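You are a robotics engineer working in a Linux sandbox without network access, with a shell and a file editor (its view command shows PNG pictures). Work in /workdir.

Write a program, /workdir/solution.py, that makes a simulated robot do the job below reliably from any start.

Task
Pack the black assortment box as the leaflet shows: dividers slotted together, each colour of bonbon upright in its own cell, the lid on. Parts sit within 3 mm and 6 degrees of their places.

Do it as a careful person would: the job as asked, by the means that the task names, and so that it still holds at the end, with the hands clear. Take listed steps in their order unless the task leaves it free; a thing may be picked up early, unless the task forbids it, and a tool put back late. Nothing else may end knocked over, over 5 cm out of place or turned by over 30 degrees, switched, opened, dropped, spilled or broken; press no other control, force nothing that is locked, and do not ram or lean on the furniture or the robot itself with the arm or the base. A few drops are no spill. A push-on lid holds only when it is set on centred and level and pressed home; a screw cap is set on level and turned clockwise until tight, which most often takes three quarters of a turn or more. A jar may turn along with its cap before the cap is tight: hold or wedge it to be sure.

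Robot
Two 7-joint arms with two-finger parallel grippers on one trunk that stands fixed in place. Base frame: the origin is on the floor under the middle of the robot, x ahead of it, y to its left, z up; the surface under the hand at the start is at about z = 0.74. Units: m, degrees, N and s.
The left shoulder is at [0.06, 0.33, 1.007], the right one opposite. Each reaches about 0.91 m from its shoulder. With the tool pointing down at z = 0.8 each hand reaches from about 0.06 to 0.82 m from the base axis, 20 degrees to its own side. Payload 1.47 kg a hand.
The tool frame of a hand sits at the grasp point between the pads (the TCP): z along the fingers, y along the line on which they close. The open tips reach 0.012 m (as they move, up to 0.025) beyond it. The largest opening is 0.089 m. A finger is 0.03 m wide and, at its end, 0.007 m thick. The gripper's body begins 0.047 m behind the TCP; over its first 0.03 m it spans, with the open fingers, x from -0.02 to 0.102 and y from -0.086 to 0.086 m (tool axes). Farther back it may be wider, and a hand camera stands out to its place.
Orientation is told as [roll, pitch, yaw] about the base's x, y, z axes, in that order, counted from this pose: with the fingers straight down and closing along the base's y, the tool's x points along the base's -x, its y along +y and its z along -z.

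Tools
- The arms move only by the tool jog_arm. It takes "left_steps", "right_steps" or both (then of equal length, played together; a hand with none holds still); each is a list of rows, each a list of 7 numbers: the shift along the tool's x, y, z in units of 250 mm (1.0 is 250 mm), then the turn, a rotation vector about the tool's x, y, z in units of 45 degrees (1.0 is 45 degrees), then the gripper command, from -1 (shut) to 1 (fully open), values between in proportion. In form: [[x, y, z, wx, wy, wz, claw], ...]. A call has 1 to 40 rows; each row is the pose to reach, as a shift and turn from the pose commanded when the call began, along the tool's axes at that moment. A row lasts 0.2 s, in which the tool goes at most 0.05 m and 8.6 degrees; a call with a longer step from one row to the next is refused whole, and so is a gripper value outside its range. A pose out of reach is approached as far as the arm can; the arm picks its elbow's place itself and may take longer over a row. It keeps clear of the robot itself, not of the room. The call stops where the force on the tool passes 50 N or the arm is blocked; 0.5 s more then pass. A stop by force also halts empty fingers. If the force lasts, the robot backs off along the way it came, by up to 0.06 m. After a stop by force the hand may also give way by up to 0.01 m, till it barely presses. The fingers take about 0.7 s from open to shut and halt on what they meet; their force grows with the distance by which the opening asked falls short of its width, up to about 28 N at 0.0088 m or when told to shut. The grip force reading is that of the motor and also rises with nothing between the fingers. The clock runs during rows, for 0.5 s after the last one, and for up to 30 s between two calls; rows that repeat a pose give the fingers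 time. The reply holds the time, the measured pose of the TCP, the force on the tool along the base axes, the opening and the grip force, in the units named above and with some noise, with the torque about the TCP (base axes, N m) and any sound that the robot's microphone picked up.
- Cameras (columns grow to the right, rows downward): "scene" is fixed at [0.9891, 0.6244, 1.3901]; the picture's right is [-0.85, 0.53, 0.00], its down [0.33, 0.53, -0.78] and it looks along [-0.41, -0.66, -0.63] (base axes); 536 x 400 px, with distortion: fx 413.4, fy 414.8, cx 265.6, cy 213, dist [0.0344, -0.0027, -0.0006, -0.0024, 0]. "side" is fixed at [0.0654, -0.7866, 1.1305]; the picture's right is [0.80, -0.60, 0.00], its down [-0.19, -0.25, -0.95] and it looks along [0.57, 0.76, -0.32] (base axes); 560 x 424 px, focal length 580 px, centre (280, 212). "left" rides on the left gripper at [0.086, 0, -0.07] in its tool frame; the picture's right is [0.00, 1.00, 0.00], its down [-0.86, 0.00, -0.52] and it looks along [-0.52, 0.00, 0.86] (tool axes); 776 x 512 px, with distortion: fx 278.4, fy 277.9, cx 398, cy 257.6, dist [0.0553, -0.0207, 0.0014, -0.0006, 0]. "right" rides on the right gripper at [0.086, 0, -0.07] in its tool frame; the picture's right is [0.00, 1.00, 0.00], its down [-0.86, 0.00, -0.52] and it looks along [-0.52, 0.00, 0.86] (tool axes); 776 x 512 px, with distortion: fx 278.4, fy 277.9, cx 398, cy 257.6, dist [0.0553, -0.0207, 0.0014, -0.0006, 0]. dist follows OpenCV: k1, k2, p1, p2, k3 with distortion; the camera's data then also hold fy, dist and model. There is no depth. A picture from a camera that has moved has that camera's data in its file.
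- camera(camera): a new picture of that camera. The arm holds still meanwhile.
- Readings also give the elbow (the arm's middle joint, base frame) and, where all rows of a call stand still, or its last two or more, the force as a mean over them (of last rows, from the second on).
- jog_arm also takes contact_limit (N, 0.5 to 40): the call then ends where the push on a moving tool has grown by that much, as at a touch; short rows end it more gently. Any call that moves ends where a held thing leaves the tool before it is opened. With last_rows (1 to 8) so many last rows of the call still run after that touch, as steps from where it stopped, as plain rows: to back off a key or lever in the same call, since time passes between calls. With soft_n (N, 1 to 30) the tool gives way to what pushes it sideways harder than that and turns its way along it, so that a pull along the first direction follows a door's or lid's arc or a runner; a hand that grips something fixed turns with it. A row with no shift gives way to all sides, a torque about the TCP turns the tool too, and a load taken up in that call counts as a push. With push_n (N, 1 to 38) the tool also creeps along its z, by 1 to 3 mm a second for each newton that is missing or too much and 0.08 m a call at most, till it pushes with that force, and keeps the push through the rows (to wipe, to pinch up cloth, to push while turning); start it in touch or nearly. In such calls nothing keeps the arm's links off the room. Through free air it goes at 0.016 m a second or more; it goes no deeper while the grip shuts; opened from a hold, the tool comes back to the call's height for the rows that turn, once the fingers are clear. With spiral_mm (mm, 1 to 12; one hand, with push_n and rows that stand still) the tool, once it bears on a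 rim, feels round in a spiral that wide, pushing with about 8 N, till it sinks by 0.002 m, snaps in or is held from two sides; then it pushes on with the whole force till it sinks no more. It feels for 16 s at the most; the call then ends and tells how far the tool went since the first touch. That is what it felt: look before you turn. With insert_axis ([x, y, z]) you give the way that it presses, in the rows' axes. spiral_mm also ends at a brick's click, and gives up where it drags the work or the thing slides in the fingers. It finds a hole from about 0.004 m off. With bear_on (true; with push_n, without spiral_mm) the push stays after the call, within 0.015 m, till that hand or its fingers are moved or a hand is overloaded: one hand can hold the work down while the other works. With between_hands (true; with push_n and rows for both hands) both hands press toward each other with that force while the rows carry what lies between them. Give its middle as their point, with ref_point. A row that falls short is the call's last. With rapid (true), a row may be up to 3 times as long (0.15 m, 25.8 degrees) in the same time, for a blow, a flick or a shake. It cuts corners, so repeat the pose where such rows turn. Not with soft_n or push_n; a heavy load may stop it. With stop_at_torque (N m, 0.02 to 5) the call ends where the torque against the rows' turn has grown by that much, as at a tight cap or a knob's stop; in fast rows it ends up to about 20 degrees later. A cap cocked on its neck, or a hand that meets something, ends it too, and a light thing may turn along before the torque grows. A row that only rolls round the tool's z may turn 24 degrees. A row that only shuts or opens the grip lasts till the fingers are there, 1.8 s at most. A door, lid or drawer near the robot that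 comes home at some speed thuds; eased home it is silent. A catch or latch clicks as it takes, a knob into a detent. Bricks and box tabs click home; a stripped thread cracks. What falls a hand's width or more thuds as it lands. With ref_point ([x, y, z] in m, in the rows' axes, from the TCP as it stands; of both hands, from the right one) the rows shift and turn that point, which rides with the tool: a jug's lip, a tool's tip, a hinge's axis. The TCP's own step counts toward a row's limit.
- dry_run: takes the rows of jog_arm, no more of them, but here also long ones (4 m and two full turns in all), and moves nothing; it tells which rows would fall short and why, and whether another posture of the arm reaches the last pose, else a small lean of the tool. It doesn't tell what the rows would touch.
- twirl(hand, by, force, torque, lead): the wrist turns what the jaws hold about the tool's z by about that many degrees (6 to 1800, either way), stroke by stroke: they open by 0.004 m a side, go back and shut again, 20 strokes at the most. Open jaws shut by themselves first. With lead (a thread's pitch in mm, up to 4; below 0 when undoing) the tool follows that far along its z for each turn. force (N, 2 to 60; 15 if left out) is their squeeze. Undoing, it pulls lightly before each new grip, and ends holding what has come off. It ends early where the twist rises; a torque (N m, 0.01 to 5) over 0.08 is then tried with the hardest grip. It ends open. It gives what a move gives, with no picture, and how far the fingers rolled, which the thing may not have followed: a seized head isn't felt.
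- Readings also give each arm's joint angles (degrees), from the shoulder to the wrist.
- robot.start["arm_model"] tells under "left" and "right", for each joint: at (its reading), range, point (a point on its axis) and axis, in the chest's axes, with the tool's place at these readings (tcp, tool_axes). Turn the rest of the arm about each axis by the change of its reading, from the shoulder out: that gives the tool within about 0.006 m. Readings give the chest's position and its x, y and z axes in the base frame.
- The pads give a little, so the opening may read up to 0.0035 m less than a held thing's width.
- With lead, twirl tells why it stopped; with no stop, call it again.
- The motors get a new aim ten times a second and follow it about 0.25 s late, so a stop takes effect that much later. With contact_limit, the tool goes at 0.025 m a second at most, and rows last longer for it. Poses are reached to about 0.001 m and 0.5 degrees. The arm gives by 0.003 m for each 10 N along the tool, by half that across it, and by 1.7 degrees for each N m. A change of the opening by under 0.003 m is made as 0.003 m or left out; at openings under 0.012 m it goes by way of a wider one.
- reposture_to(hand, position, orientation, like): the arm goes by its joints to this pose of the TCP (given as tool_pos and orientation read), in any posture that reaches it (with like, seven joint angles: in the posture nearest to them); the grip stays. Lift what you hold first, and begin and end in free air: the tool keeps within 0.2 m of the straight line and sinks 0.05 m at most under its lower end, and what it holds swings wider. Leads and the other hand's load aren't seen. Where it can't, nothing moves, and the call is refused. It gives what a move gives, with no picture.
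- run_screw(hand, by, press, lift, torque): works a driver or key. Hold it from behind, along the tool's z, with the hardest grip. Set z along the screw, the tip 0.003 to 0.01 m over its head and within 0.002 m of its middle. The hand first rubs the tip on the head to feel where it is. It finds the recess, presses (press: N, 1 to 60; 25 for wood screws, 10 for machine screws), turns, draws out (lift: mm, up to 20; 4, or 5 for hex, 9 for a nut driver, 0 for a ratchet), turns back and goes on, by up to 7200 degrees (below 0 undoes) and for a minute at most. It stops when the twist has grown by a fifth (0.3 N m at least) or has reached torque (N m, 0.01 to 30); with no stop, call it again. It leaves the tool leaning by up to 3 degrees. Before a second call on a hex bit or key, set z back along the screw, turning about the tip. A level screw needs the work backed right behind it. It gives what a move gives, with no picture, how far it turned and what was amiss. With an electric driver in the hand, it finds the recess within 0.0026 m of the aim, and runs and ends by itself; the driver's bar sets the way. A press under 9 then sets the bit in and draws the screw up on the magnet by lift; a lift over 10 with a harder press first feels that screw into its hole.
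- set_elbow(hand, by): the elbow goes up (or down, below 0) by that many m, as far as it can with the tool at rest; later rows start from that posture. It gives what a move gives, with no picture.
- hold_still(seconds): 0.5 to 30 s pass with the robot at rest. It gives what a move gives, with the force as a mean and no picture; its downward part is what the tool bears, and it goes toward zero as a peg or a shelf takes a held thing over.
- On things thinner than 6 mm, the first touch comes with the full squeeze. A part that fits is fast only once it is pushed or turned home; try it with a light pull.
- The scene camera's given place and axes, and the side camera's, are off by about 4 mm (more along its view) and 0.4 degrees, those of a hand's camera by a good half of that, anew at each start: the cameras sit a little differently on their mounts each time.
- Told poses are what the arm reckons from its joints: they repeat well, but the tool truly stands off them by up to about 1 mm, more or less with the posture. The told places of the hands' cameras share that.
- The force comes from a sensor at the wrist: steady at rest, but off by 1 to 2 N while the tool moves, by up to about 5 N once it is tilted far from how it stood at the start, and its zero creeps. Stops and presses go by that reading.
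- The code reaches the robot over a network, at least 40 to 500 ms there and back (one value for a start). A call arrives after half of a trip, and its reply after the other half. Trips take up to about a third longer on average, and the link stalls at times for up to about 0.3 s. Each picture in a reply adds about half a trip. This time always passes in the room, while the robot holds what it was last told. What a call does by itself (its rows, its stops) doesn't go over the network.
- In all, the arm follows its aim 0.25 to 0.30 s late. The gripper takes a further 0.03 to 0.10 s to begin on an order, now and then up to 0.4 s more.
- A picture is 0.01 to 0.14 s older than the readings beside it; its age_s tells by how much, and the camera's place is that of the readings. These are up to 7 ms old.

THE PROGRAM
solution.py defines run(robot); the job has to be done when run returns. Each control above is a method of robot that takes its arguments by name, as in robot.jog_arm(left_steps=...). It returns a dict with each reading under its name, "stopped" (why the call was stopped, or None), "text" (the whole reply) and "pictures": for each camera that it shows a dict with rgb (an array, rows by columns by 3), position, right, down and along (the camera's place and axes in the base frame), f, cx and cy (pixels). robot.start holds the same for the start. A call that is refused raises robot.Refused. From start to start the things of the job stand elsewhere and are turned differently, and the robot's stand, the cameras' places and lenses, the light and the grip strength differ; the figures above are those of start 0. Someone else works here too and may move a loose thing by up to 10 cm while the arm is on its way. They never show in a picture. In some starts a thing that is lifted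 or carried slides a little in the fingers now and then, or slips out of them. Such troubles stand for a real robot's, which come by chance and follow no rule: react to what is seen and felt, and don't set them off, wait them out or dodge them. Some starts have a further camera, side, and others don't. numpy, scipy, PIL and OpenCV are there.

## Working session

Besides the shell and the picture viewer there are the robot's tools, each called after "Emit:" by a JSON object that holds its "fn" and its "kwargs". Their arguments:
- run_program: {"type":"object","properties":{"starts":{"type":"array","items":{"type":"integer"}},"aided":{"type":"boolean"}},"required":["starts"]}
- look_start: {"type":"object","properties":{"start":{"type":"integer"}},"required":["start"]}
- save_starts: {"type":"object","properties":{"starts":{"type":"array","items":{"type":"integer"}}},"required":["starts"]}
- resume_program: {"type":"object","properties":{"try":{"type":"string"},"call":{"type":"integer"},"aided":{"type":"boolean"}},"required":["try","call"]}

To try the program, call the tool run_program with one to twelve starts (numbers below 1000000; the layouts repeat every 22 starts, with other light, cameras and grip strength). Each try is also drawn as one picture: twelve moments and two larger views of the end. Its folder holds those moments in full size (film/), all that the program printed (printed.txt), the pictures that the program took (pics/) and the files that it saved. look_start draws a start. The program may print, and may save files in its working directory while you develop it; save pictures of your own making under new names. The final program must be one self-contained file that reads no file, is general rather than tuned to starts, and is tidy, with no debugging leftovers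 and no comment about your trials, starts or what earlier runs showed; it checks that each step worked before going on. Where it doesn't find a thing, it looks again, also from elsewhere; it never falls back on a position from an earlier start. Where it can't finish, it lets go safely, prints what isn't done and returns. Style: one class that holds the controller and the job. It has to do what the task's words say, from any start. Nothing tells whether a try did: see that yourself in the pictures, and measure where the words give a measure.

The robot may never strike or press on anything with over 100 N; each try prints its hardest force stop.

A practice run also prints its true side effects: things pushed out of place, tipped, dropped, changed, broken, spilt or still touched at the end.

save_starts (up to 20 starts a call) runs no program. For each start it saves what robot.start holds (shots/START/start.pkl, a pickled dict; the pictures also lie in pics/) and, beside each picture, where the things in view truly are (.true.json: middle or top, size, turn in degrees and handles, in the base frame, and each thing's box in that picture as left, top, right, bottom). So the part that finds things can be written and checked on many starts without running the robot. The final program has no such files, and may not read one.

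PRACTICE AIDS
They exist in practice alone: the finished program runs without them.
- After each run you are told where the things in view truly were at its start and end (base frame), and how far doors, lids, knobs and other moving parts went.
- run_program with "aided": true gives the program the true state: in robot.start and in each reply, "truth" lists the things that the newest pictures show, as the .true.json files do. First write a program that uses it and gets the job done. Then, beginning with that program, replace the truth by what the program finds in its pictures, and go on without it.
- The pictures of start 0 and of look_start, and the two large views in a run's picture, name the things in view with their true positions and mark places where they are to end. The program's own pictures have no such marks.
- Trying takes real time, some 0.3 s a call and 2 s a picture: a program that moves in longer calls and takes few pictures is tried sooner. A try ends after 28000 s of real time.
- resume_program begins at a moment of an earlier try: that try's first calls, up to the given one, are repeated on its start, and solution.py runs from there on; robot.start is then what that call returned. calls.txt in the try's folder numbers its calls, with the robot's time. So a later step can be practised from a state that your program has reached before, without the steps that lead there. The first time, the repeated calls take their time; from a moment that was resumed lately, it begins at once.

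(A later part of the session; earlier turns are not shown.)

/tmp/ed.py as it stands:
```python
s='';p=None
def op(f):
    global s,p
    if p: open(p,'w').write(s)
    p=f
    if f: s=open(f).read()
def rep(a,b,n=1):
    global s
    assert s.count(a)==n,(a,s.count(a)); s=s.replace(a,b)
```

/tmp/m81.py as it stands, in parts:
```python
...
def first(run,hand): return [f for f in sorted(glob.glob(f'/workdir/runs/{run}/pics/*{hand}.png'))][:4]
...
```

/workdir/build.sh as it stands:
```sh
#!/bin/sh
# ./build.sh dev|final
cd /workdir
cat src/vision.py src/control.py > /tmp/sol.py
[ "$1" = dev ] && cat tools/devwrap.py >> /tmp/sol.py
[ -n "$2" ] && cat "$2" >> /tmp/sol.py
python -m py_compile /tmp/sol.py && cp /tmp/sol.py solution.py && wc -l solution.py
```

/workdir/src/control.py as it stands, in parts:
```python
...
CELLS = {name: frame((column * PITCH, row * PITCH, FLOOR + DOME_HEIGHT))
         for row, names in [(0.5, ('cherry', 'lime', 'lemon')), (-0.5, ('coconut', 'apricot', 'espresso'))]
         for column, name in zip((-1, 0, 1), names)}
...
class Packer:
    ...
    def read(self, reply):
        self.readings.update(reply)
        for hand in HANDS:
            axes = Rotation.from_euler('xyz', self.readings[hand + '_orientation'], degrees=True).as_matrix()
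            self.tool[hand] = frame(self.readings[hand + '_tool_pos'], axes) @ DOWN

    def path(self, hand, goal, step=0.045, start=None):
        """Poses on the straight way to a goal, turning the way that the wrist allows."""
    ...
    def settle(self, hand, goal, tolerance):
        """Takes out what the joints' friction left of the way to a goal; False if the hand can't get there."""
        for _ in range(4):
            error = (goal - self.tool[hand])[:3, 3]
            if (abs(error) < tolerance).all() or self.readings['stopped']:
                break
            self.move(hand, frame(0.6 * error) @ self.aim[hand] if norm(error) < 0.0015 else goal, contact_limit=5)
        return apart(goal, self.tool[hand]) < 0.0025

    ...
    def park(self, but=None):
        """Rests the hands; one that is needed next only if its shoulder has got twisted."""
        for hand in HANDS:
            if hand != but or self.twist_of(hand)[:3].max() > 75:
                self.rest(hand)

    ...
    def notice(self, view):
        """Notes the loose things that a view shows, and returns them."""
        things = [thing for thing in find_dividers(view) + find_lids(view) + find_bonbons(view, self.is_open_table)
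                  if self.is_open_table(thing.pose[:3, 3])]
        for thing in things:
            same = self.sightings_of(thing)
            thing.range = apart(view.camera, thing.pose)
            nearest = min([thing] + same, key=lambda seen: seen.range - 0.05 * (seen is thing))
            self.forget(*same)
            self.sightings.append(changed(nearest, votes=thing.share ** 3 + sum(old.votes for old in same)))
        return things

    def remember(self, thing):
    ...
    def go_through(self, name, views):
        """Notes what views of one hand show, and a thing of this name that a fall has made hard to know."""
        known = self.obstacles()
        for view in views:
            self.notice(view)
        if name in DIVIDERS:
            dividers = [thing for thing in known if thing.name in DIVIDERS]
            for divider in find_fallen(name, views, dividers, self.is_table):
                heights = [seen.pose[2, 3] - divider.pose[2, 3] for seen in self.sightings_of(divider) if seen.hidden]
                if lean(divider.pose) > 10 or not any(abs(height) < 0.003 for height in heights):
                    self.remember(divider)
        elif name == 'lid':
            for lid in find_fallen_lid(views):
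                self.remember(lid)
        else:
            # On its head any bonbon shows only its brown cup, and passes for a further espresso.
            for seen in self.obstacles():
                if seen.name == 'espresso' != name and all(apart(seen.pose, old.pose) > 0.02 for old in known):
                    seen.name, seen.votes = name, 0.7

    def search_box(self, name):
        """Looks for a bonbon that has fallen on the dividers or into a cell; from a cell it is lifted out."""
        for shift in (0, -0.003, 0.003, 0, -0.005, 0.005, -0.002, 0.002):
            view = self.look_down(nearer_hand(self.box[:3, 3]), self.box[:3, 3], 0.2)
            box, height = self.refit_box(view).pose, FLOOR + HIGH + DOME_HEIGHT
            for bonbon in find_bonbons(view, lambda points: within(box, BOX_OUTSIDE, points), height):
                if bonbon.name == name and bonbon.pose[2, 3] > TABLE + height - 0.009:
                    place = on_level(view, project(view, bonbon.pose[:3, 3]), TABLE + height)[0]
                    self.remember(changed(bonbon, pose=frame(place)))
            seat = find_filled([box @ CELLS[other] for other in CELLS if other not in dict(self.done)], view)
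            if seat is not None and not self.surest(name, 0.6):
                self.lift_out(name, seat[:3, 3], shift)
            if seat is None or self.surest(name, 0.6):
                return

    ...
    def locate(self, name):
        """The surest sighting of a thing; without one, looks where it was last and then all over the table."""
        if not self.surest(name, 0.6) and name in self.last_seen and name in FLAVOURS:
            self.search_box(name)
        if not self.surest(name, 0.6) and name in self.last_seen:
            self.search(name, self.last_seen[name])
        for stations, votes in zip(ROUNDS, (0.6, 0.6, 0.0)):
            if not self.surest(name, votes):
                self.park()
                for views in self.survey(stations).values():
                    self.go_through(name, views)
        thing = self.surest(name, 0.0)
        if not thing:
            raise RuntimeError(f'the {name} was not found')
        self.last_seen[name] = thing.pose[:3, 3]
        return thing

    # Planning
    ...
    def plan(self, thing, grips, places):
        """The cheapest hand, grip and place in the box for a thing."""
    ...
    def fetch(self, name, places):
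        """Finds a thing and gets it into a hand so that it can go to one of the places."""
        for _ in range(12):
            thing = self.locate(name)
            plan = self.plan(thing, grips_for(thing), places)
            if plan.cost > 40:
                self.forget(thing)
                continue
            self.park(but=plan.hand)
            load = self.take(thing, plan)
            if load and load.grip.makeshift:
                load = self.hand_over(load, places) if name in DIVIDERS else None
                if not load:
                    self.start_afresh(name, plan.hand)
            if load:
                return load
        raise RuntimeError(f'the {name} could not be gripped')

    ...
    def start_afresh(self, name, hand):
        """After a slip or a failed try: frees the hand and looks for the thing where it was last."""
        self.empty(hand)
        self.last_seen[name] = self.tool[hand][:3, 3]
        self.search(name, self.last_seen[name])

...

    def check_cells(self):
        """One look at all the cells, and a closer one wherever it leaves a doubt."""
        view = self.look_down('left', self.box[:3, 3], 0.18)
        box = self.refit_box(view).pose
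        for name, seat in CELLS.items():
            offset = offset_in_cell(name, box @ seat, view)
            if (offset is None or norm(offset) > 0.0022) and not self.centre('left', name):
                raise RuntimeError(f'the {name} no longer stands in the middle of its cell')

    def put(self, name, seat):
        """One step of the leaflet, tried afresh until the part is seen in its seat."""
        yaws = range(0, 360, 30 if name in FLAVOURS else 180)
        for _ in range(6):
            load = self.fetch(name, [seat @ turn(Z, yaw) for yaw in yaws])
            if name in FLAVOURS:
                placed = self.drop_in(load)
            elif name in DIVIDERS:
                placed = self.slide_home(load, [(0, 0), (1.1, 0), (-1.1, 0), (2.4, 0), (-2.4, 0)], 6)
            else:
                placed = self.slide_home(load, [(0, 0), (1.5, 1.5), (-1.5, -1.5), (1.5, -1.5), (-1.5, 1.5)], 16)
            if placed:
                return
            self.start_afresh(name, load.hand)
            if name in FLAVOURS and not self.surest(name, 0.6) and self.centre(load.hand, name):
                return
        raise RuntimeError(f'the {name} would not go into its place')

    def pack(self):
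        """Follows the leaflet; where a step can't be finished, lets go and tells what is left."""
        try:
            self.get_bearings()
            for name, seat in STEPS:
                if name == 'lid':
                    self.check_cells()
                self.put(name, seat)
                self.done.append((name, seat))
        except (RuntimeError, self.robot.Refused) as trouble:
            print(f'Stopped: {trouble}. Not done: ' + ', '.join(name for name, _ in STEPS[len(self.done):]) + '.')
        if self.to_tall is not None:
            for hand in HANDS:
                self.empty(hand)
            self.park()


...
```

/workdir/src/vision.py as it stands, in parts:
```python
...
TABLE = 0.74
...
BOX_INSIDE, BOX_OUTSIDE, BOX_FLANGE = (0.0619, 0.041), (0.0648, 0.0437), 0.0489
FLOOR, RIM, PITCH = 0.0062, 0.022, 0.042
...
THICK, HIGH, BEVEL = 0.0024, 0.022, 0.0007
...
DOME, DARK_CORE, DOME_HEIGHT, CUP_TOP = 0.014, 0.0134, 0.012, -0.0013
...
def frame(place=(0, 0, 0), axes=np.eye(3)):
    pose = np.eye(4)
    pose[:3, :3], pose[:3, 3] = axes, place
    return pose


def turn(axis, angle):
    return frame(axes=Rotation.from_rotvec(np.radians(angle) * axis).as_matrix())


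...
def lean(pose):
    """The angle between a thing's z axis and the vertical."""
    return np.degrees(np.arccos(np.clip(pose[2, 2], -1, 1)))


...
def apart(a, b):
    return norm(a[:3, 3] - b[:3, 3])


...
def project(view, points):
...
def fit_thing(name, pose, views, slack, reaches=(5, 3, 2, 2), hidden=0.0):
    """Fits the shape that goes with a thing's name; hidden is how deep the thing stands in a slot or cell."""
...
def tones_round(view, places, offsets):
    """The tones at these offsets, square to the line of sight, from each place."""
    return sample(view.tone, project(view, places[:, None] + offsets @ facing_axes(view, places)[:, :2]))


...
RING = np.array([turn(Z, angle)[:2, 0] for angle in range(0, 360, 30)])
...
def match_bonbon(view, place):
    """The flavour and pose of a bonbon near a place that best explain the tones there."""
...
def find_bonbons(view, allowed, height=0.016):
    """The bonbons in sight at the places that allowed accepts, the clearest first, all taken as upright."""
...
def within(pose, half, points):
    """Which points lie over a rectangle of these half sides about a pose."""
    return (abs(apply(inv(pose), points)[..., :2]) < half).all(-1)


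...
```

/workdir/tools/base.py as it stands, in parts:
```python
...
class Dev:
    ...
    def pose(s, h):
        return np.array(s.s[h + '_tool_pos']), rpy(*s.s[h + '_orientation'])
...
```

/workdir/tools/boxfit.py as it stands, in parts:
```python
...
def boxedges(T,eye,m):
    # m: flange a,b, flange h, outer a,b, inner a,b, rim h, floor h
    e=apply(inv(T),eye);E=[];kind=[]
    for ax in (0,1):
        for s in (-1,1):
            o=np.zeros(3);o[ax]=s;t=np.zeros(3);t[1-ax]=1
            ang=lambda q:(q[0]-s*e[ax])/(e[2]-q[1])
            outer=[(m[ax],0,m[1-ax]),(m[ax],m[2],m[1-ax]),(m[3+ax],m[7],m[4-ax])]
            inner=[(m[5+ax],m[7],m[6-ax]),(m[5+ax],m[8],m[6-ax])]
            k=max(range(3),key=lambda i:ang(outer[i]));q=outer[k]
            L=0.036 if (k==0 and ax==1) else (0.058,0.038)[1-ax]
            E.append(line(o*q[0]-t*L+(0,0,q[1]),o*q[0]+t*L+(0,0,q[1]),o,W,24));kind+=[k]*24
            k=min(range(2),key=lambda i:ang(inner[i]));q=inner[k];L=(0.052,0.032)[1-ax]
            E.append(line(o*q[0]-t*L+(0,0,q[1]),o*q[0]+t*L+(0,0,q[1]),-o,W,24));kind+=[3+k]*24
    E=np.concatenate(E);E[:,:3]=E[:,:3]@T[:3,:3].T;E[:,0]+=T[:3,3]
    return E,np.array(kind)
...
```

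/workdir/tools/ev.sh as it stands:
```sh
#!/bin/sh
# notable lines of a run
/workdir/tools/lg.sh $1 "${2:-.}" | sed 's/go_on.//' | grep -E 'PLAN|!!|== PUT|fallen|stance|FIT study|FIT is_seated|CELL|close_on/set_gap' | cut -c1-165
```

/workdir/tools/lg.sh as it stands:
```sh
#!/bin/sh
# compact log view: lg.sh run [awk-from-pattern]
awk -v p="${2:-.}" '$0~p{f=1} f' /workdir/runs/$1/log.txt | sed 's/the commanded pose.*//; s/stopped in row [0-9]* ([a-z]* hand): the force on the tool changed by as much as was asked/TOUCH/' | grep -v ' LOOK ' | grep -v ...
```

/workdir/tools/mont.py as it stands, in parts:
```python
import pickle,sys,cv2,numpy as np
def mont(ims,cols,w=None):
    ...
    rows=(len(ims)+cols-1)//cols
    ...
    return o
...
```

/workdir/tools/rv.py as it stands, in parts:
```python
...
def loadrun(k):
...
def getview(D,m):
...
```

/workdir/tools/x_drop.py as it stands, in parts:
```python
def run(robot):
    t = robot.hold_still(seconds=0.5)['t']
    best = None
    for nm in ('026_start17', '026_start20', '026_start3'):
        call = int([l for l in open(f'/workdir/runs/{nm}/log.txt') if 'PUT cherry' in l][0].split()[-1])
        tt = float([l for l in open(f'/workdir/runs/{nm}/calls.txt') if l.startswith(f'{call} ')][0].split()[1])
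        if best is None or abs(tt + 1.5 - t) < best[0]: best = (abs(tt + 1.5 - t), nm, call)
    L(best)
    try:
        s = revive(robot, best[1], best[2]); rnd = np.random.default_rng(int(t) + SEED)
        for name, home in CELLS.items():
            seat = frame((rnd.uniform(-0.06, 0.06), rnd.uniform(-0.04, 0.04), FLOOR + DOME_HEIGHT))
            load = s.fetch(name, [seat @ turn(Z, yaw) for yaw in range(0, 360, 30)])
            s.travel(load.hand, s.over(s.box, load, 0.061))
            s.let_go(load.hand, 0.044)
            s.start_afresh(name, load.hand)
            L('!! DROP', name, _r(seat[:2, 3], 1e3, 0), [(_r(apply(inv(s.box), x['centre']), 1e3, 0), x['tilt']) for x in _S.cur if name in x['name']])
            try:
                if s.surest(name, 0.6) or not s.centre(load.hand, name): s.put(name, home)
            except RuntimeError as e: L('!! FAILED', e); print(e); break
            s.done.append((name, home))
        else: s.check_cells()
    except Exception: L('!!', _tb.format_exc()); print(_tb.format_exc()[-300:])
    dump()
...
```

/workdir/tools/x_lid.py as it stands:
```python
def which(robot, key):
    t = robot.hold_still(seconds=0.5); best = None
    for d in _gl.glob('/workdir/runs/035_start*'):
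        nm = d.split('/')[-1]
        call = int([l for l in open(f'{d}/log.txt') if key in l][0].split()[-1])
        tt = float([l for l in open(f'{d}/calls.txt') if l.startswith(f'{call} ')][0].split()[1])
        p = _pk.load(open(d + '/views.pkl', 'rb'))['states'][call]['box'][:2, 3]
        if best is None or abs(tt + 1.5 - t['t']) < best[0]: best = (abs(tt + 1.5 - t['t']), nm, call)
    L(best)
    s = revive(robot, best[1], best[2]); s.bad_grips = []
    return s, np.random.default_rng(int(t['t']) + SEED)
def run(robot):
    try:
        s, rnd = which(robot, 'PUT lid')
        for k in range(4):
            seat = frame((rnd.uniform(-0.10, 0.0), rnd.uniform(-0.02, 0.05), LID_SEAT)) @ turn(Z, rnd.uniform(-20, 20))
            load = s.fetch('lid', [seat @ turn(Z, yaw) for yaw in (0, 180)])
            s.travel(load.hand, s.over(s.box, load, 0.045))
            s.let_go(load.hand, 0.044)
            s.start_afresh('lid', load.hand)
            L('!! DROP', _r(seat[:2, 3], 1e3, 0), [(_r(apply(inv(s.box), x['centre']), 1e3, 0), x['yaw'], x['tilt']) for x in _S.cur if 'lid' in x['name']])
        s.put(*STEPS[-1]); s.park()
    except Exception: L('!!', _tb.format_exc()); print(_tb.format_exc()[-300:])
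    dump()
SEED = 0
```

```bash
cd /workdir; python - <<'E'
exec(open('tools/ed.py').read())
op('src/control.py')
rep("""    def check_cells(self):
        \"\"\"One look at all the cells, and a closer one wherever it leaves a doubt.\"\"\"
""","""    def check_cells(self):
        \"\"\"One look at all the cells, and a closer one wherever it leaves a doubt. A fallen lid comes off first.\"\"\"
        if apart(self.locate('lid').pose, self.box) < 0.12:
            self.start_afresh('lid', self.fetch('lid', [frame(), turn(Z, 180)]).hand)
""")
rep("""        for _ in range(6):
            load = self.fetch(name,""","""        for _ in range(6):
            if name == 'lid':
                self.check_cells()
            load = self.fetch(name,""")
rep("""                if name == 'lid':
                    self.check_cells()
                self.put(name, seat)
""","""                self.put(name, seat)
""")
op('tools/x_lid.py')
rep("range(4)","range(2)")
rep("SEED = 0","SEED = 1")
op(None)
E
./build.sh dev tools/x_lid.py
```

```text
1575 solution.py
```

Emit:
{"fn": "resume_program", "kwargs": {"try": "035_start44", "call": 143, "aided": true}}

```text
start 44: the program ran to its end; ended at 453 s after 79 calls; force stops 0; side effects: none; picture: runs/038_start44/film.png
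truly, at the start (base frame, m): long divider middle [0.636, 0.201, 0.755], turned -92.0 degrees; short divider middle [0.556, 0.203, 0.755], turned -92.0 degrees; short divider middle [0.596, 0.202, 0.755], turned -92.0 degrees; lemon bonbon middle [0.432, 0.042, 0.753], turned 23.0 degrees; espresso bonbon middle [0.606, -0.443, 0.753], turned -84.0 degrees; cherry bonbon middle [0.786, -0.134, 0.753], turned -52.0 degrees; apricot bonbon middle [0.546, -0.053, 0.753], turned -141.0 degrees; coconut bonbon middle [0.462, -0.385, 0.753], turned -57.0 degrees; lime bonbon middle [0.523, -0.296, 0.761], turned -30.0 degrees; clear gift lid middle [0.745, 0.262, 0.766], turned -100.0 degrees; rose bonbon middle [0.538, -0.226, 0.761], turned -85.0 degrees; marble slab middle [0.572, -0.251, 0.744], turned -85.0 degrees; blueberry bonbon middle [0.605, -0.275, 0.761], turned -85.0 degrees
truly, at the end (base frame, m): long divider middle [0.653, -0.04, 0.757], turned -90.0 degrees; short divider middle [0.653, -0.018, 0.757], turned 0.0 degrees; short divider middle [0.653, -0.061, 0.757], turned 0.0 degrees; lemon bonbon middle [0.674, -0.081, 0.759], turned -65.0 degrees; espresso bonbon middle [0.631, -0.08, 0.759], turned -147.0 degrees; cherry bonbon middle [0.674, 0.002, 0.759], turned -50.0 degrees; apricot bonbon middle [0.633, -0.04, 0.759], turned 165.0 degrees; coconut bonbon middle [0.633, 0.003, 0.759], turned 149.0 degrees; lime bonbon middle [0.675, -0.04, 0.759], turned 177.0 degrees; clear gift lid middle [0.654, -0.039, 0.772], turned -90.0 degrees; rose bonbon middle [0.538, -0.226, 0.761], turned -85.0 degrees; blueberry bonbon middle [0.605, -0.275, 0.761], turned -85.0 degrees; marble slab middle [0.572, -0.251, 0.744], turned -85.0 degrees; divider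 holder middle [0.596, 0.202, 0.746], turned -92.0 degrees
```

```bash
cd /workdir; r=$(ls runs | tail -1); echo $r; tools/ev.sh $r | grep -v 'FIT study'; grep set_down runs/$r/log.txt | cut -c1-200
```

```text
038_start44
   PLAN lid [746 262 740] lean 0 left yaw 80 tilt 0 cost -0.17 crowd 0.00 room 0.159 twist -94 spare 0.035
9 t308 take/close_on/set_gap l [746.1 261.5 803.0] e[0.7 0.0 0.4]0.2 F[0.7 0.0 -0.2] g17.9/27.7 q[-6 22 -85]
   !! start_afresh lid left
   !! search lid
!! DROP [-86 -15] [('[-85 -24 40]', -64.0, 12)]
   PLAN lid [633 39 754] lean 12 left yaw 116 tilt 12 cost -0.24 crowd 0.00 room 0.236 twist -41 spare 0.132
21 t329 take/close_on/set_gap l [626.0 51.9 815.3] e[0.0 0.4 0.1]0.2 F[0.4 0.2 0.3] g17.9/27.9 q[4 24 -35]
   !! start_afresh lid left
   !! search lid
26 !! REPOSTURE left [23.7, -32.9, -38.9, 137.8, -21.4, 70.1, -2.9] None
!! DROP [-10 -6] [('[-11 0 42]', -91.0, 10)]
== PUT lid at call 30
   PLAN lid [653 -33 756] lean 10 right yaw -91 tilt -10 cost -0.08 crowd 0.00 room 0.204 twist 60 spare 0.035
36 t362 check_cells/take/close_on/set_gap r [652.8 -24.3 819.3] e[0.2 -0.3 -0.0]0.3 F[0.1 -0.2 0.2] g17.9/28.3 q[40 -19 -64]
   !! start_afresh lid right
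   !! set_down
   !! search lid
   CELL [-0.5 0.3] cherry [674.6 0.8] TRUE [674 2 759] y-50 t0
   CELL [1.0 -0.1] lime [674.4 -41.2] TRUE [675 -41 759] y177 t0
   CELL [-0.0 1.3] lemon [674.2 -83.2] TRUE [674 -81 759] y-65 t0
   CELL [0.1 0.4] coconut [632.6 1.0] TRUE [633 2 759] y149 t0
   CELL [1.3 -5.5] apricot [632.4 -41.0] TRUE [634 -46 759] y165 t0
   CELL [1.6 -5.6] apricot [632.5 -40.6] TRUE [634 -46 759] y165 t0
   !! nudge
   CELL [1.0 -2.4] apricot [631.5 -39.4] TRUE [634 -43 759] y165 t0
   !! nudge
   CELL [0.5 -0.6] apricot [631.4 -39.3] TRUE [633 -41 759] y165 t0
   CELL [-0.8 1.0] espresso [632.2 -83.0] TRUE [631 -81 759] y-147 t0
   PLAN lid [481 -29 739] lean 1 right yaw -150 tilt -0 cost -0.32 crowd 0.00 room 0.336 twist -5 spare 0.205
68 t430 take/close_on/set_gap r [481.6 -28.7 802.4] e[0.1 0.4 0.1]0.2 F[-0.3 -0.3 0.1] g17.9/27.9 q[69 -36 -11]
   FIT is_seated lid [652.4 -39.1 748.4] y89.5 l0.2 d[-0.0 0.3 2.4][-0.2 -0.1 -0.1] 1.00/57 TRUE [654 -39 772] y-90 t0
   !! set_down
37 t366 check_cells/start_afresh/empty/set_down/travel r [480.4 -30.7 816.5] e[0.5 -0.7 -0.3]0.2 F[-0.2 -0.3 -0.1] g17.9/27.2 q[63 -29 -6]
38 t369 check_cells/start_afresh/empty/set_down r [480.6 -29.8 804.6] e[0.7 0.2 8.8]0.1 F[-0.3 -0.2 0.2] g17.9/28.0 q[62 -28 -6] stopped in row 10 (right hand): the force on the tool changed by as muc
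```

```bash
cd /workdir; python - <<'E'
s=open('tools/x_lid.py').read()
w=s.split('def run')[0].replace("robot.hold_still(seconds=0.5)","robot.start if 't' in robot.start else robot.hold_still(seconds=0.5)").replace("tt + 1.5","tt")
d=open('tools/x_drop.py').read()
body=d[d.index("        for name, home"):]
open('tools/x_drop.py','w').write(w+"def run(robot):\n    try:\n        s, rnd = which(robot, 'PUT cherry')\n"+body+"\n")
E
sed -i 's/        else: s.check_cells()/        else: s.check_cells(); s.park()/' tools/x_drop.py; cat tools/x_drop.py | tail -22; for r in runs/035*; do c=$(grep 'PUT cherry' $r/log.txt | awk '{print $NF}'); echo $r $(grep "^$c " $r/calls.txt); done; ./build.sh dev tools/x_drop.py
```

```text
    L(best)
    s = revive(robot, best[1], best[2]); s.bad_grips = []
    return s, np.random.default_rng(int(t['t']) + SEED)
def run(robot):
    try:
        s, rnd = which(robot, 'PUT cherry')
        for name, home in CELLS.items():
            seat = frame((rnd.uniform(-0.06, 0.06), rnd.uniform(-0.04, 0.04), FLOOR + DOME_HEIGHT))
            load = s.fetch(name, [seat @ turn(Z, yaw) for yaw in range(0, 360, 30)])
            s.travel(load.hand, s.over(s.box, load, 0.061))
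            s.let_go(load.hand, 0.044)
            s.start_afresh(name, load.hand)
            L('!! DROP', name, _r(seat[:2, 3], 1e3, 0), [(_r(apply(inv(s.box), x['centre']), 1e3, 0), x['tilt']) for x in _S.cur if name in x['name']])
            try:
                if s.surest(name, 0.6) or not s.centre(load.hand, name): s.put(name, home)
            except RuntimeError as e: L('!! FAILED', e); print(e); break
            s.done.append((name, home))
        else: s.check_cells(); s.park()
    except Exception: L('!!', _tb.format_exc()); print(_tb.format_exc()[-300:])
    dump()
SEED = 0

runs/035_start44 52 103.4 s camera
runs/035_start45 53 100.7 s camera
runs/035_start46 53 89.0 s camera
runs/035_start48 53 93.2 s camera
runs/035_start49 52 91.3 s camera
runs/035_start50 52 85.6 s camera
runs/035_start51 52 95.0 s camera
runs/035_start52 52 88.4 s camera
runs/035_start53 64 121.9 s camera
runs/035_start54 53 93.8 s camera
runs/035_start56 58 99.6 s camera
runs/035_start58 52 103.3 s camera
1580 solution.py
```

Emit:
{"fn": "resume_program", "kwargs": {"try": "035_start51", "call": 52, "aided": true}}

```text
start 51: the program ran to its end; ended at 969 s after 428 calls; force stops 0; side effects: none; picture: runs/039_start51/film.png
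truly, at the start (base frame, m): long divider middle [0.624, 0.286, 0.755], turned -67.0 degrees; short divider middle [0.551, 0.255, 0.755], turned -67.0 degrees; short divider middle [0.588, 0.27, 0.755], turned -67.0 degrees; lemon bonbon middle [0.755, 0.077, 0.753], turned -164.0 degrees; espresso bonbon middle [0.533, 0.083, 0.753], turned 156.0 degrees; cherry bonbon middle [0.425, -0.193, 0.753], turned 94.0 degrees; apricot bonbon middle [0.731, -0.206, 0.753], turned -22.0 degrees; coconut bonbon middle [0.493, -0.07, 0.753], turned -168.0 degrees; lime bonbon middle [0.562, -0.324, 0.753], turned -142.0 degrees; clear gift lid middle [0.826, 0.349, 0.766], turned 27.0 degrees; divider holder middle [0.588, 0.27, 0.746], turned -67.0 degrees; rose bonbon middle [0.602, -0.158, 0.761], turned -90.0 degrees; assortment box middle [0.653, 0.06, 0.751], turned -90.0 degrees; marble slab middle [0.633, -0.185, 0.744], turned -90.0 degrees; blueberry bonbon middle [0.664, -0.212, 0.761], turned -90.0 degrees
truly, at the end (base frame, m): long divider middle [0.652, 0.059, 0.757], turned -90.0 degrees; short divider middle [0.652, 0.079, 0.757], turned 0.0 degrees; short divider middle [0.652, 0.037, 0.757], turned 0.0 degrees; lemon bonbon middle [0.673, 0.016, 0.759], turned -172.0 degrees; espresso bonbon middle [0.652, 0.084, 0.781], turned -50.0 degrees; cherry bonbon middle [0.674, 0.1, 0.759], turned -85.0 degrees; apricot bonbon middle [0.63, 0.059, 0.759], turned 34.0 degrees; coconut bonbon middle [0.63, 0.1, 0.759], turned 78.0 degrees; lime bonbon middle [0.672, 0.059, 0.759], turned -73.0 degrees; clear gift lid middle [0.826, 0.349, 0.766], turned 27.0 degrees; divider holder middle [0.587, 0.27, 0.746], turned -67.0 degrees; blueberry bonbon middle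 [0.664, -0.212, 0.761], turned -90.0 degrees; marble slab middle [0.633, -0.185, 0.744], turned -90.0 degrees; rose bonbon middle [0.602, -0.158, 0.761], turned -90.0 degrees; class mixing bowl middle [0.988, -0.51, 0.783], turned -90.0 degrees; assortment box middle [0.652, 0.059, 0.751], turned -90.0 degrees
the espresso was not found
```

```bash
cd /workdir; r=$(ls runs | tail -1); echo $r; head -1 runs/$r/log.txt; tools/ev.sh $r | grep -v -E 'FIT st|close_on|CELL \['
```

```text
039_start51
(0.0, '035_start51', 52)
   PLAN cherry [426 -193 753] lean 0 left yaw 90 tilt -0 cost -0.19 crowd 0.00 room 0.320 twist -35 spare 0.086
   !! start_afresh cherry left
   !! search cherry
!! DROP cherry [5 33] [('[-3 14 20]', 96)]
   !! CELL none cherry [674.8 100.1] TRUE [668 61 760] y-79 t96
   !! CELL none cherry [674.7 100.1] TRUE [668 61 760] y-79 t96
   !! CELL none cherry [674.8 100.0] TRUE [668 61 760] y-79 t96
== PUT cherry at call 22
   !! search_box cherry
   !! lift_out cherry
   !! lift_out cherry
   !! start_afresh cherry left
   !! set_down
   !! search cherry
   PLAN cherry [442 53 756] lean 0 left yaw 75 tilt -0 cost -0.33 crowd 0.00 room 0.279 twist -69 spare 0.252
   !! take failed cherry
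   PLAN cherry [442 52 755] lean 86 right yaw -23 tilt -20 cost -0.03 crowd 0.00 room 0.336 twist 101 spare 0.211
   !! start_afresh cherry right
   !! set_down
   !! search cherry
79 !! REPOSTURE right [23.5, -32.9, -38.7, 138.0, -21.5, 70.0, -2.8] None
   PLAN cherry [438 28 758] lean 0 left yaw 75 tilt -0 cost -0.33 crowd 0.00 room 0.288 twist -66 spare 0.241
   PLAN lime [564 -324 755] lean 0 right yaw 90 tilt 8 cost -0.02 crowd 0.00 room 0.201 twist -95 spare 0.219
   !! start_afresh lime right
   !! search lime
!! DROP lime [-33 -10] [('[-41 -21 20]', 84)]
   !! CELL none lime [674.8 58.6] TRUE [633 99 760] y15 t84
   !! CELL none lime [675.1 58.7] TRUE [633 99 760] y15 t84
   !! CELL none lime [675.1 58.6] TRUE [633 99 760] y15 t84
== PUT lime at call 117
   !! search_box lime
   !! lift_out lime
   !! start_afresh lime left
   !! set_down
   !! search lime
   PLAN lime [439 131 754] lean 0 left yaw -135 tilt -0 cost -0.30 crowd 0.00 room 0.276 twist 73 spare 0.297
   !! take failed lime
   PLAN lime [440 132 755] lean 83 left yaw 94 tilt 50 cost -0.03 crowd 0.05 room 0.297 twist -98 spare 0.348
   !! start_afresh lime left
   !! set_down
   !! search lime
   PLAN lime [462 170 753] lean 0 left yaw -135 tilt -0 cost -0.30 crowd 0.00 room 0.270 twist 67 spare 0.291
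   PLAN lemon [755 76 752] lean 0 left yaw 30 tilt -16 cost 1.13 crowd 0.00 room 0.030 twist -124 spare 0.029
   !! start_afresh lemon left
   !! search lemon
!! DROP lemon [-11 -2] [('[-1 -27 20]', 131)]
   !! CELL none lemon [672.6 15.8] TRUE [625 59 760] y-42 t131
   !! CELL none lemon [672.8 15.8] TRUE [625 59 760] y-42 t131
   !! CELL none lemon [672.8 15.9] TRUE [625 59 760] y-42 t131
== PUT lemon at call 188
   !! search_box lemon
   !! lift_out lemon
   !! lift_out lemon
   !! start_afresh lemon left
   !! set_down
   !! search lemon
   PLAN lemon [441 26 757] lean 0 left yaw 105 tilt -0 cost -0.28 crowd 0.00 room 0.285 twist -36 spare 0.237
   !! take failed lemon
   PLAN lemon [441 24 755] lean 99 right yaw -30 tilt -20 cost -0.05 crowd 0.00 room 0.322 twist 96 spare 0.224
   !! start_afresh lemon right
   !! set_down
   !! search lemon
240 !! REPOSTURE right [22.8, -32.6, -38.2, 138.0, -20.7, 69.8, -3.2] None
   PLAN lemon [433 25 750] lean 0 left yaw 90 tilt -0 cost -0.28 crowd 0.00 room 0.289 twist -51 spare 0.242
   PLAN coconut [492 -70 755] lean 0 left yaw 90 tilt -0 cost -0.31 crowd 0.00 room 0.253 twist -47 spare 0.136
   !! start_afresh coconut left
   !! search coconut
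!! DROP coconut [-41 22] [('[-41 22 44]', 0)]
== PUT coconut at call 271
   PLAN coconut [627 -13 755] lean 0 left yaw 165 tilt 24 cost 4.52 crowd 4.17 room 0.122 twist 21 spare 0.159
   !! take failed coconut
   !! search_box coconut
   PLAN coconut [675 99 780] lean 0 left yaw 90 tilt -0 cost 0.39 crowd 0.65 room 0.052 twist -69 spare 0.066
   PLAN apricot [730 -207 752] lean 0 right yaw 135 tilt 8 cost 0.42 crowd 0.11 room 0.032 twist -58 spare 0.063
   !! start_afresh apricot right
   !! search apricot
!! DROP apricot [35 -7] [('[45 -20 21]', 84)]
   !! CELL none apricot [631.0 58.7] TRUE [632 13 761] y78 t84
   !! CELL none apricot [631.0 58.9] TRUE [632 13 761] y78 t84
   !! CELL none apricot [630.9 58.8] TRUE [632 13 761] y78 t84
== PUT apricot at call 309
   !! search_box apricot
   !! lift_out apricot
   !! start_afresh apricot left
   !! set_down
   !! search apricot
330 !! REPOSTURE left [23.5, -32.8, -38.8, 138.0, -21.1, 69.9, -3.0] None
   PLAN apricot [461 5 754] lean 0 left yaw 60 tilt -0 cost -0.36 crowd 0.00 room 0.277 twist -81 spare 0.208
   !! take failed apricot
   PLAN apricot [459 4 755] lean 98 right yaw -30 tilt -20 cost -0.05 crowd 0.00 room 0.301 twist 99 spare 0.228
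   !! start_afresh apricot right
   !! set_down
   !! search apricot
350 !! REPOSTURE right [23.7, -32.9, -38.7, 137.9, -21.5, 70.3, -2.8] None
   PLAN apricot [473 -13 757] lean 0 left yaw 60 tilt -0 cost -0.36 crowd 0.00 room 0.268 twist -80 spare 0.187
   PLAN espresso [531 80 754] lean 0 left yaw 60 tilt -0 cost -0.35 crowd 0.00 room 0.190 twist -92 spare 0.191
   !! start_afresh espresso left
   !! search espresso
!! DROP espresso [-29 -0] [('[-26 -0 41]', 0)]
== PUT espresso at call 384
   PLAN espresso [1076 -325 748] lean 0 right yaw -180 tilt 24 cost 2541.56 crowd 0.35 room 0.024 twist -0 spare -0.190
   !! search_box espresso
   !! search espresso
388 t896 locate/search/look_down/travel r [852.4 -383.6 894.1] e[-140.4 -23.7 23.9]5.7 F[0.3 -0.2 0.0] g44.0/0.0 q[-0 -24 -8] !! right hand out of reach, approached 
390 t905 locate/search/look_down/travel r [853.0 -381.9 894.7] e[-139.8 -22.0 24.5]5.7 F[0.2 -0.4 -0.4] g44.0/0.0 q[1 -25 -9] !! right hand out of reach, approached 
393 t914 locate/search/look_down/travel r [844.1 -345.0 906.8] e[-218.7 -55.1 36.6]7.8 F[-0.2 0.0 -0.2] g44.0/0.1 q[3 -23 -5] !! right hand out of reach, approached 
395 t923 locate/search/look_down/travel r [843.1 -344.2 905.7] e[-219.7 -54.3 35.5]8.1 F[0.4 -0.1 -0.1] g44.0/0.0 q[4 -23 -6] !! right hand out of reach, approached 
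!! FAILED the espresso was not found
```

```bash
cd /workdir; grep -n 'search_box espresso' -A6 runs/039_start51/log.txt | cut -c1-200; cat > /tmp/t.py <<'E'
import sys; sys.path.insert(0,'/workdir/tools')
from rv import *
D=loadrun('039_start51')
ms=[m for m in D['views'] if 'search_box' in m['who'] and m['n']>380]
ims=[]
for m in ms:
    v=getview(D,m); box=m['box']; H=FLOOR+HIGH+DOME_HEIGHT
    t=[t for t in m['truth'] if 'espresso' in t['name']][0]; p=np.array(t['centre'])-0.001*Z
    mt=match_bonbon(v,p); print(mt.flavour,mt.dome,mt.cup,lean(mt.pose),mt.pose[:3,3]-p)
    f=fit_thing('espresso',frame(p),[v],(3,3,4,0,0,0),(4,3,2,2)); print(f.share,f.count,f.pose[:3,3]-p)
    f=fit_thing('espresso',frame(p),[v],(3,3,4,0,0,0),(4,3,2,2),HIGH); print(f.share,f.count,f.pose[:3,3]-p)
    inner,outer=(tones_round(v,p[None],r*RING) for r in (0.0095,0.0185)); print((norm(outer-inner,axis=2)/0.35).clip(0,1).mean(), inner.mean(1))
    print([(b.name,b.pose[:3,3],b.share) for b in find_bonbons(v,lambda q: within(box,BOX_OUTSIDE,q),H)])
    c=project(v,p).astype(int); ims.append(cv2.resize(v.rgb[max(0,c[1]-80):c[1]+80,c[0]-120:c[0]+160,::-1],None,fx=4,fy=4,interpolation=cv2.INTER_CUBIC))
cv2.imwrite('/tmp/o.png',mont(ims,1))
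E
python /tmp/t.py
```

```text
575:   !! search_box espresso
576-385 t887 locate/search_box/look_down/travel l [587.3 57.9 850.1] e[-0.3 -0.1 -0.0]0.1 F[1.0 1.5 0.3] g44.0/0.1 q[48 -20 29]
577-386 LOOK locate/search_box/look_down l
578-   FIT refit_box box [652.6 57.7 739.9] y-89.9 l0.0 d[0.1 -0.3 -0.1][-0.0 -0.0 0.1] 0.95/140 TRUE [652 59 751] y-90 t0
579-   !! search espresso
580-387 t891 locate/search/look_down/park/rest l [379.7 460.0 980.0] e[-0.3 0.0 0.0]0.1 F[0.3 0.8 0.3] g44.0/0.1 q[25 -40 -2]
581-388 t896 locate/search/look_down/travel r [852.4 -383.6 894.1] e[-140.4 -23.7 23.9]5.7 F[0.3 -0.2 0.0] g44.0/0.0 q[-0 -24 -8] !! right hand out of reach, approached as far as the arm can: row 15 (
espresso 0.8006433519266419 0.7094298718022365 25.999999999999996 [0. 0. 0.]
1.0 27 [ 0.0006  0.0009 -0.0103]
1.0 27 [ 0.0005 -0.0001 -0.0036]
0.9522393 [[ 0.1278 -0.1018 -0.921 ]]
[('espresso', array([0.6526, 0.0846, 0.7707]), np.float64(0.6666666666666666))]
```

View /tmp/o.png

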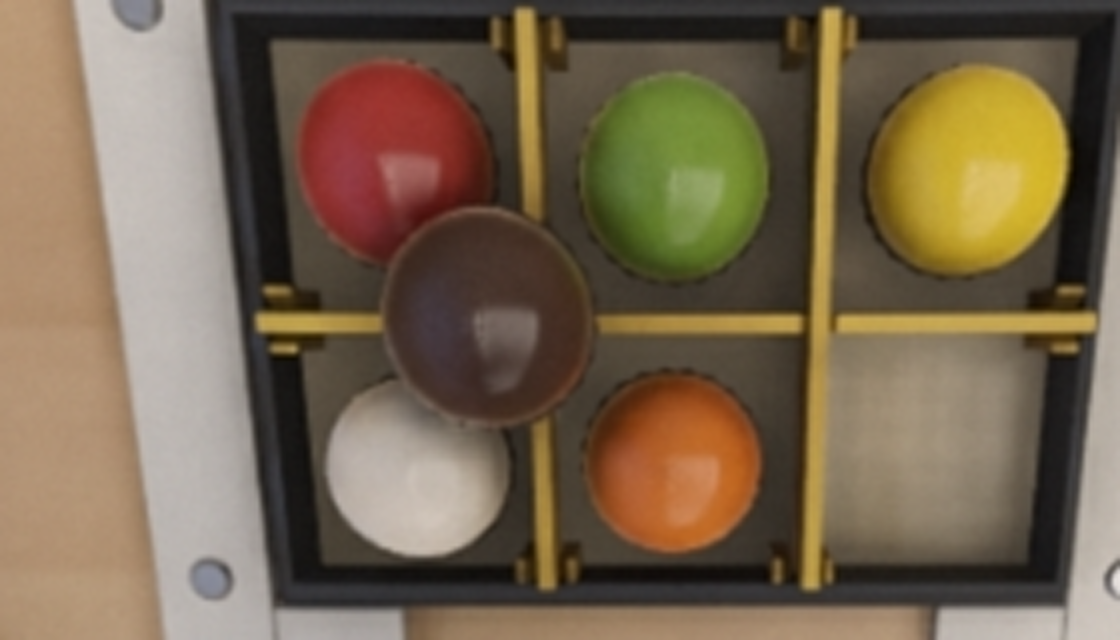

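```bash
cd /workdir; python - <<'E'
exec(open('tools/ed.py').read())
op('src/control.py')
rep("""                if bonbon.name == name and bonbon.pose[2, 3] > TABLE + height - 0.009:
""","""                in_cell = any(within(box @ seat, 0.011, bonbon.pose[:3, 3]) for seat in CELLS.values())
                if bonbon.name == name and (bonbon.pose[2, 3] > TABLE + height - 0.009 or not in_cell):
""")
rep("""        self.last_seen[name] = thing.pose[:3, 3]
        return thing
""","""        return thing
""")
rep("""            self.park(but=plan.hand)
            load = self.take""","""            self.last_seen[name] = thing.pose[:3, 3]
            self.park(but=plan.hand)
            load = self.take""")
op('tools/x_drop.py')
rep("SEED = 0","SEED = 3")
op(None)
E
./build.sh dev tools/x_drop.py
```

```text
1581 solution.py
```

Emit:
{"fn": "resume_program", "kwargs": {"try": "035_start52", "call": 52, "aided": true}}

```text
start 52: the program ran to its end; ended at 896 s after 489 calls; force stops 0; side effects: none; picture: runs/040_start52/film.png
truly, at the start (base frame, m): long divider middle [0.633, 0.353, 0.755], turned -98.0 degrees; short divider middle [0.554, 0.363, 0.755], turned -98.0 degrees; short divider middle [0.594, 0.358, 0.755], turned -98.0 degrees; lemon bonbon middle [0.493, 0.047, 0.753], turned -103.0 degrees; espresso bonbon middle [0.525, -0.015, 0.761], turned 157.0 degrees; cherry bonbon middle [0.686, -0.216, 0.753], turned -73.0 degrees; apricot bonbon middle [0.708, 0.142, 0.753], turned -175.0 degrees; coconut bonbon middle [0.614, 0.241, 0.753], turned 132.0 degrees; lime bonbon middle [0.583, -0.29, 0.753], turned 155.0 degrees; clear gift lid middle [0.791, 0.323, 0.766], turned -162.0 degrees; rose bonbon middle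 [0.518, -0.092, 0.761], turned -101.0 degrees; blueberry bonbon middle [0.569, -0.157, 0.761], turned -101.0 degrees; marble slab middle [0.543, -0.125, 0.744], turned -101.0 degrees; assortment box middle [0.603, 0.11, 0.751], turned -90.0 degrees; divider holder middle [0.594, 0.358, 0.746], turned -98.0 degrees
truly, at the end (base frame, m): long divider middle [0.604, 0.109, 0.757], turned 90.0 degrees; short divider middle [0.604, 0.13, 0.757], turned 0.0 degrees; short divider middle [0.604, 0.088, 0.757], turned 180.0 degrees; lemon bonbon middle [0.626, 0.067, 0.759], turned 49.0 degrees; espresso bonbon middle [0.584, 0.068, 0.759], turned -147.0 degrees; cherry bonbon middle [0.625, 0.151, 0.759], turned 43.0 degrees; apricot bonbon middle [0.584, 0.109, 0.759], turned 96.0 degrees; coconut bonbon middle [0.583, 0.152, 0.759], turned -55.0 degrees; lime bonbon middle [0.626, 0.107, 0.759], turned 5.0 degrees; clear gift lid middle [0.791, 0.323, 0.766], turned -162.0 degrees; divider holder middle [0.594, 0.358, 0.746], turned -98.0 degrees; blueberry bonbon middle [0.569, -0.157, 0.761], turned -101.0 degrees; marble slab middle [0.543, -0.125, 0.744], turned -101.0 degrees; rose bonbon middle [0.518, -0.092, 0.761], turned -101.0 degrees
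```

Emit:
{"fn": "resume_program", "kwargs": {"try": "035_start54", "call": 53, "aided": true}}

```text
start 54: the program ran to its end; ended at 230 s after 90 calls; force stops 0; side effects: none; picture: runs/041_start54/film.png
truly, at the start (base frame, m): long divider middle [0.577, 0.128, 0.755], turned -77.0 degrees; short divider middle [0.499, 0.11, 0.755], turned -77.0 degrees; short divider middle [0.538, 0.119, 0.755], turned -77.0 degrees; lemon bonbon middle [0.714, -0.261, 0.753], turned -68.0 degrees; espresso bonbon middle [0.455, -0.119, 0.753], turned 135.0 degrees; cherry bonbon middle [0.701, -0.189, 0.753], turned -68.0 degrees; apricot bonbon middle [0.673, -0.326, 0.753], turned 118.0 degrees; coconut bonbon middle [0.624, -0.561, 0.753], turned 118.0 degrees; lime bonbon middle [0.698, -0.456, 0.753], turned -131.0 degrees; clear gift lid middle [0.704, 0.206, 0.766], turned -112.0 degrees; rose bonbon middle [0.552, -0.308, 0.761], turned -90.0 degrees; divider holder middle [0.538, 0.119, 0.746], turned -77.0 degrees; marble slab middle [0.583, -0.335, 0.744], turned -90.0 degrees; blueberry bonbon middle [0.614, -0.362, 0.761], turned -90.0 degrees; assortment box middle [0.603, -0.09, 0.751], turned -90.0 degrees
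truly, at the end (base frame, m): long divider middle [0.604, -0.091, 0.757], turned -90.0 degrees; short divider middle [0.604, -0.07, 0.757], turned 180.0 degrees; short divider middle [0.604, -0.111, 0.757], turned 180.0 degrees; lemon bonbon middle [0.714, -0.261, 0.753], turned -68.0 degrees; espresso bonbon middle [0.455, -0.119, 0.753], turned 135.0 degrees; cherry bonbon middle [0.402, -0.208, 0.753], turned 144.0 degrees; apricot bonbon middle [0.673, -0.326, 0.753], turned 118.0 degrees; coconut bonbon middle [0.624, -0.561, 0.753], turned 118.0 degrees; lime bonbon middle [0.698, -0.456, 0.753], turned -131.0 degrees; clear gift lid middle [0.704, 0.206, 0.766], turned -112.0 degrees; blueberry bonbon middle [0.614, -0.362, 0.761], turned -90.0 degrees; marble slab middle [0.583, -0.335, 0.744], turned -90.0 degrees; rose bonbon middle [0.552, -0.308, 0.761], turned -90.0 degrees; leaflet middle [0.858, -0.219, 0.873], turned -89.0 degrees; divider holder middle [0.537, 0.118, 0.746], turned -77.0 degrees; assortment box middle [0.604, -0.091, 0.751], turned -90.0 degrees
the cherry was not found
```

```bash
cd /workdir; for r in $(ls runs | tail -2); do echo $r; head -1 runs/$r/log.txt; tools/ev.sh $r | grep -v -E 'FIT st|close_on|CELL |REPOST|start_afresh|!! search [a-z]|== PUT' | cut -c1-90; done
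```

```text
040_start52
(0.0, '035_start52', 52)
   PLAN cherry [689 -217 754] lean 0 right yaw -165 tilt 16 cost 0.23 crowd 0.00 room 0.06
!! DROP cherry [-26 33] [('[-36 24 20]', 92)]
   !! search_box cherry
   !! lift_out cherry
   !! set_down
   PLAN cherry [437 147 754] lean 0 left yaw 90 tilt -0 cost 0.63 crowd 1.05 room 0.303 tw
   !! take failed cherry
   PLAN cherry [437 145 755] lean 100 left yaw -110 tilt -20 cost 1.62 crowd 1.67 room 0.2
   !! set_down
   PLAN cherry [430 245 758] lean 0 left yaw 75 tilt -0 cost -0.42 crowd 0.00 room 0.310 t
   PLAN lime [587 -290 756] lean 0 right yaw 90 tilt -0 cost -0.32 crowd 0.00 room 0.182 t
!! DROP lime [38 -17] [('[39 -18 19]', 0)]
   !! search_box lime
   !! lift_out lime
   !! set_down
   PLAN lime [385 53 756] lean 0 left yaw 75 tilt -0 cost -0.40 crowd 0.00 room 0.356 twis
   PLAN lemon [493 47 754] lean 0 left yaw -180 tilt -0 cost -0.36 crowd 0.00 room 0.216 t
!! DROP lemon [40 32] [('[39 15 20]', 84)]
   !! search_box lemon
   !! lift_out lemon
   !! lift_out lemon
   !! lift_out lemon
213 t456 locate/search_box/lift_out l [631.0 67.4 801.0] e[0.5 0.7 -13.1]0.8 F[-0.3 -0.1 0
   !! lift_out lemon
   !! set_down
   PLAN lemon [420 32 756] lean 0 left yaw -165 tilt -0 cost -0.38 crowd 0.00 room 0.288 t
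   !! take failed lemon
   PLAN lemon [420 33 754] lean 99 right yaw -29 tilt -20 cost -0.03 crowd 0.00 room 0.363
   !! set_down
   PLAN lemon [412 27 751] lean 0 left yaw -165 tilt -0 cost -0.38 crowd 0.00 room 0.293 t
   PLAN coconut [614 240 754] lean 0 left yaw 90 tilt -0 cost -0.40 crowd 0.00 room 0.120 
!! DROP coconut [-26 31] [('[-14 35 39]', 30)]
   PLAN coconut [585 179 757] lean 0 left yaw -180 tilt 24 cost 3.71 crowd 3.36 room 0.168
   !! take failed coconut
   !! search_box coconut
   PLAN coconut [640 124 780] lean 0 left yaw 75 tilt -0 cost 0.56 crowd 0.95 room 0.104 t
   !! take failed coconut
   PLAN coconut [640 123 779] lean 29 left yaw -132 tilt 13 cost 1.75 crowd 1.61 room 0.10
   !! nudge
   PLAN apricot [706 143 757] lean 0 left yaw 90 tilt -0 cost -0.17 crowd 0.03 room 0.036 
!! DROP apricot [-12 6] [('[-17 -1 41]', 0)]
   !! search_box apricot
   PLAN apricot [604 126 780] lean 0 left yaw -180 tilt -0 cost 0.74 crowd 1.18 room 0.112
   PLAN espresso [524 -16 758] lean 0 left yaw 75 tilt -0 cost 0.26 crowd 0.67 room 0.224 
!! DROP espresso [-37 27] [('[-10 136 14]', 98)]
   PLAN espresso [437 140 757] lean 0 left yaw -180 tilt -0 cost -0.43 crowd 0.00 room 0.2
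   !! take failed espresso
   !! search_box espresso
   PLAN espresso [744 121 758] lean 0 left yaw 30 tilt -16 cost 0.76 crowd 0.00 room 0.036
   !! search_box espresso
   !! lift_out espresso
425 t794 locate/search_box/lift_out/set_gap l [580.7 66.6 787.7] e[0.6 -0.6 0.3]0.5 F[0.7 
   !! lift_out espresso
   !! set_down
   PLAN espresso [461 89 759] lean 0 left yaw 165 tilt -0 cost -0.43 crowd 0.00 room 0.248
   !! take failed espresso
   PLAN espresso [460 88 754] lean 100 left yaw 52 tilt -20 cost -0.03 crowd 0.00 room 0.3
   !! set_down
   PLAN espresso [457 97 752] lean 0 left yaw 165 tilt -0 cost -0.43 crowd 0.00 room 0.247
041_start54
(0.0, '035_start54', 53)
   PLAN cherry [700 -190 754] lean 0 right yaw -45 tilt -16 cost 0.46 crowd 0.00 room 0.03
!! DROP cherry [28 19] [('[39 26 20]', 117)]
   !! search_box cherry
   !! lift_out cherry
   !! set_down
   PLAN cherry [404 -210 761] lean 0 right yaw 120 tilt -0 cost -0.37 crowd 0.00 room 0.31
   !! take failed cherry
   PLAN cherry [405 -214 759] lean 49 right yaw 114 tilt -20 cost 1.14 crowd 1.31 room 0.2
   !! take failed cherry
   !! search_box cherry
!! FAILED the cherry was not found
```

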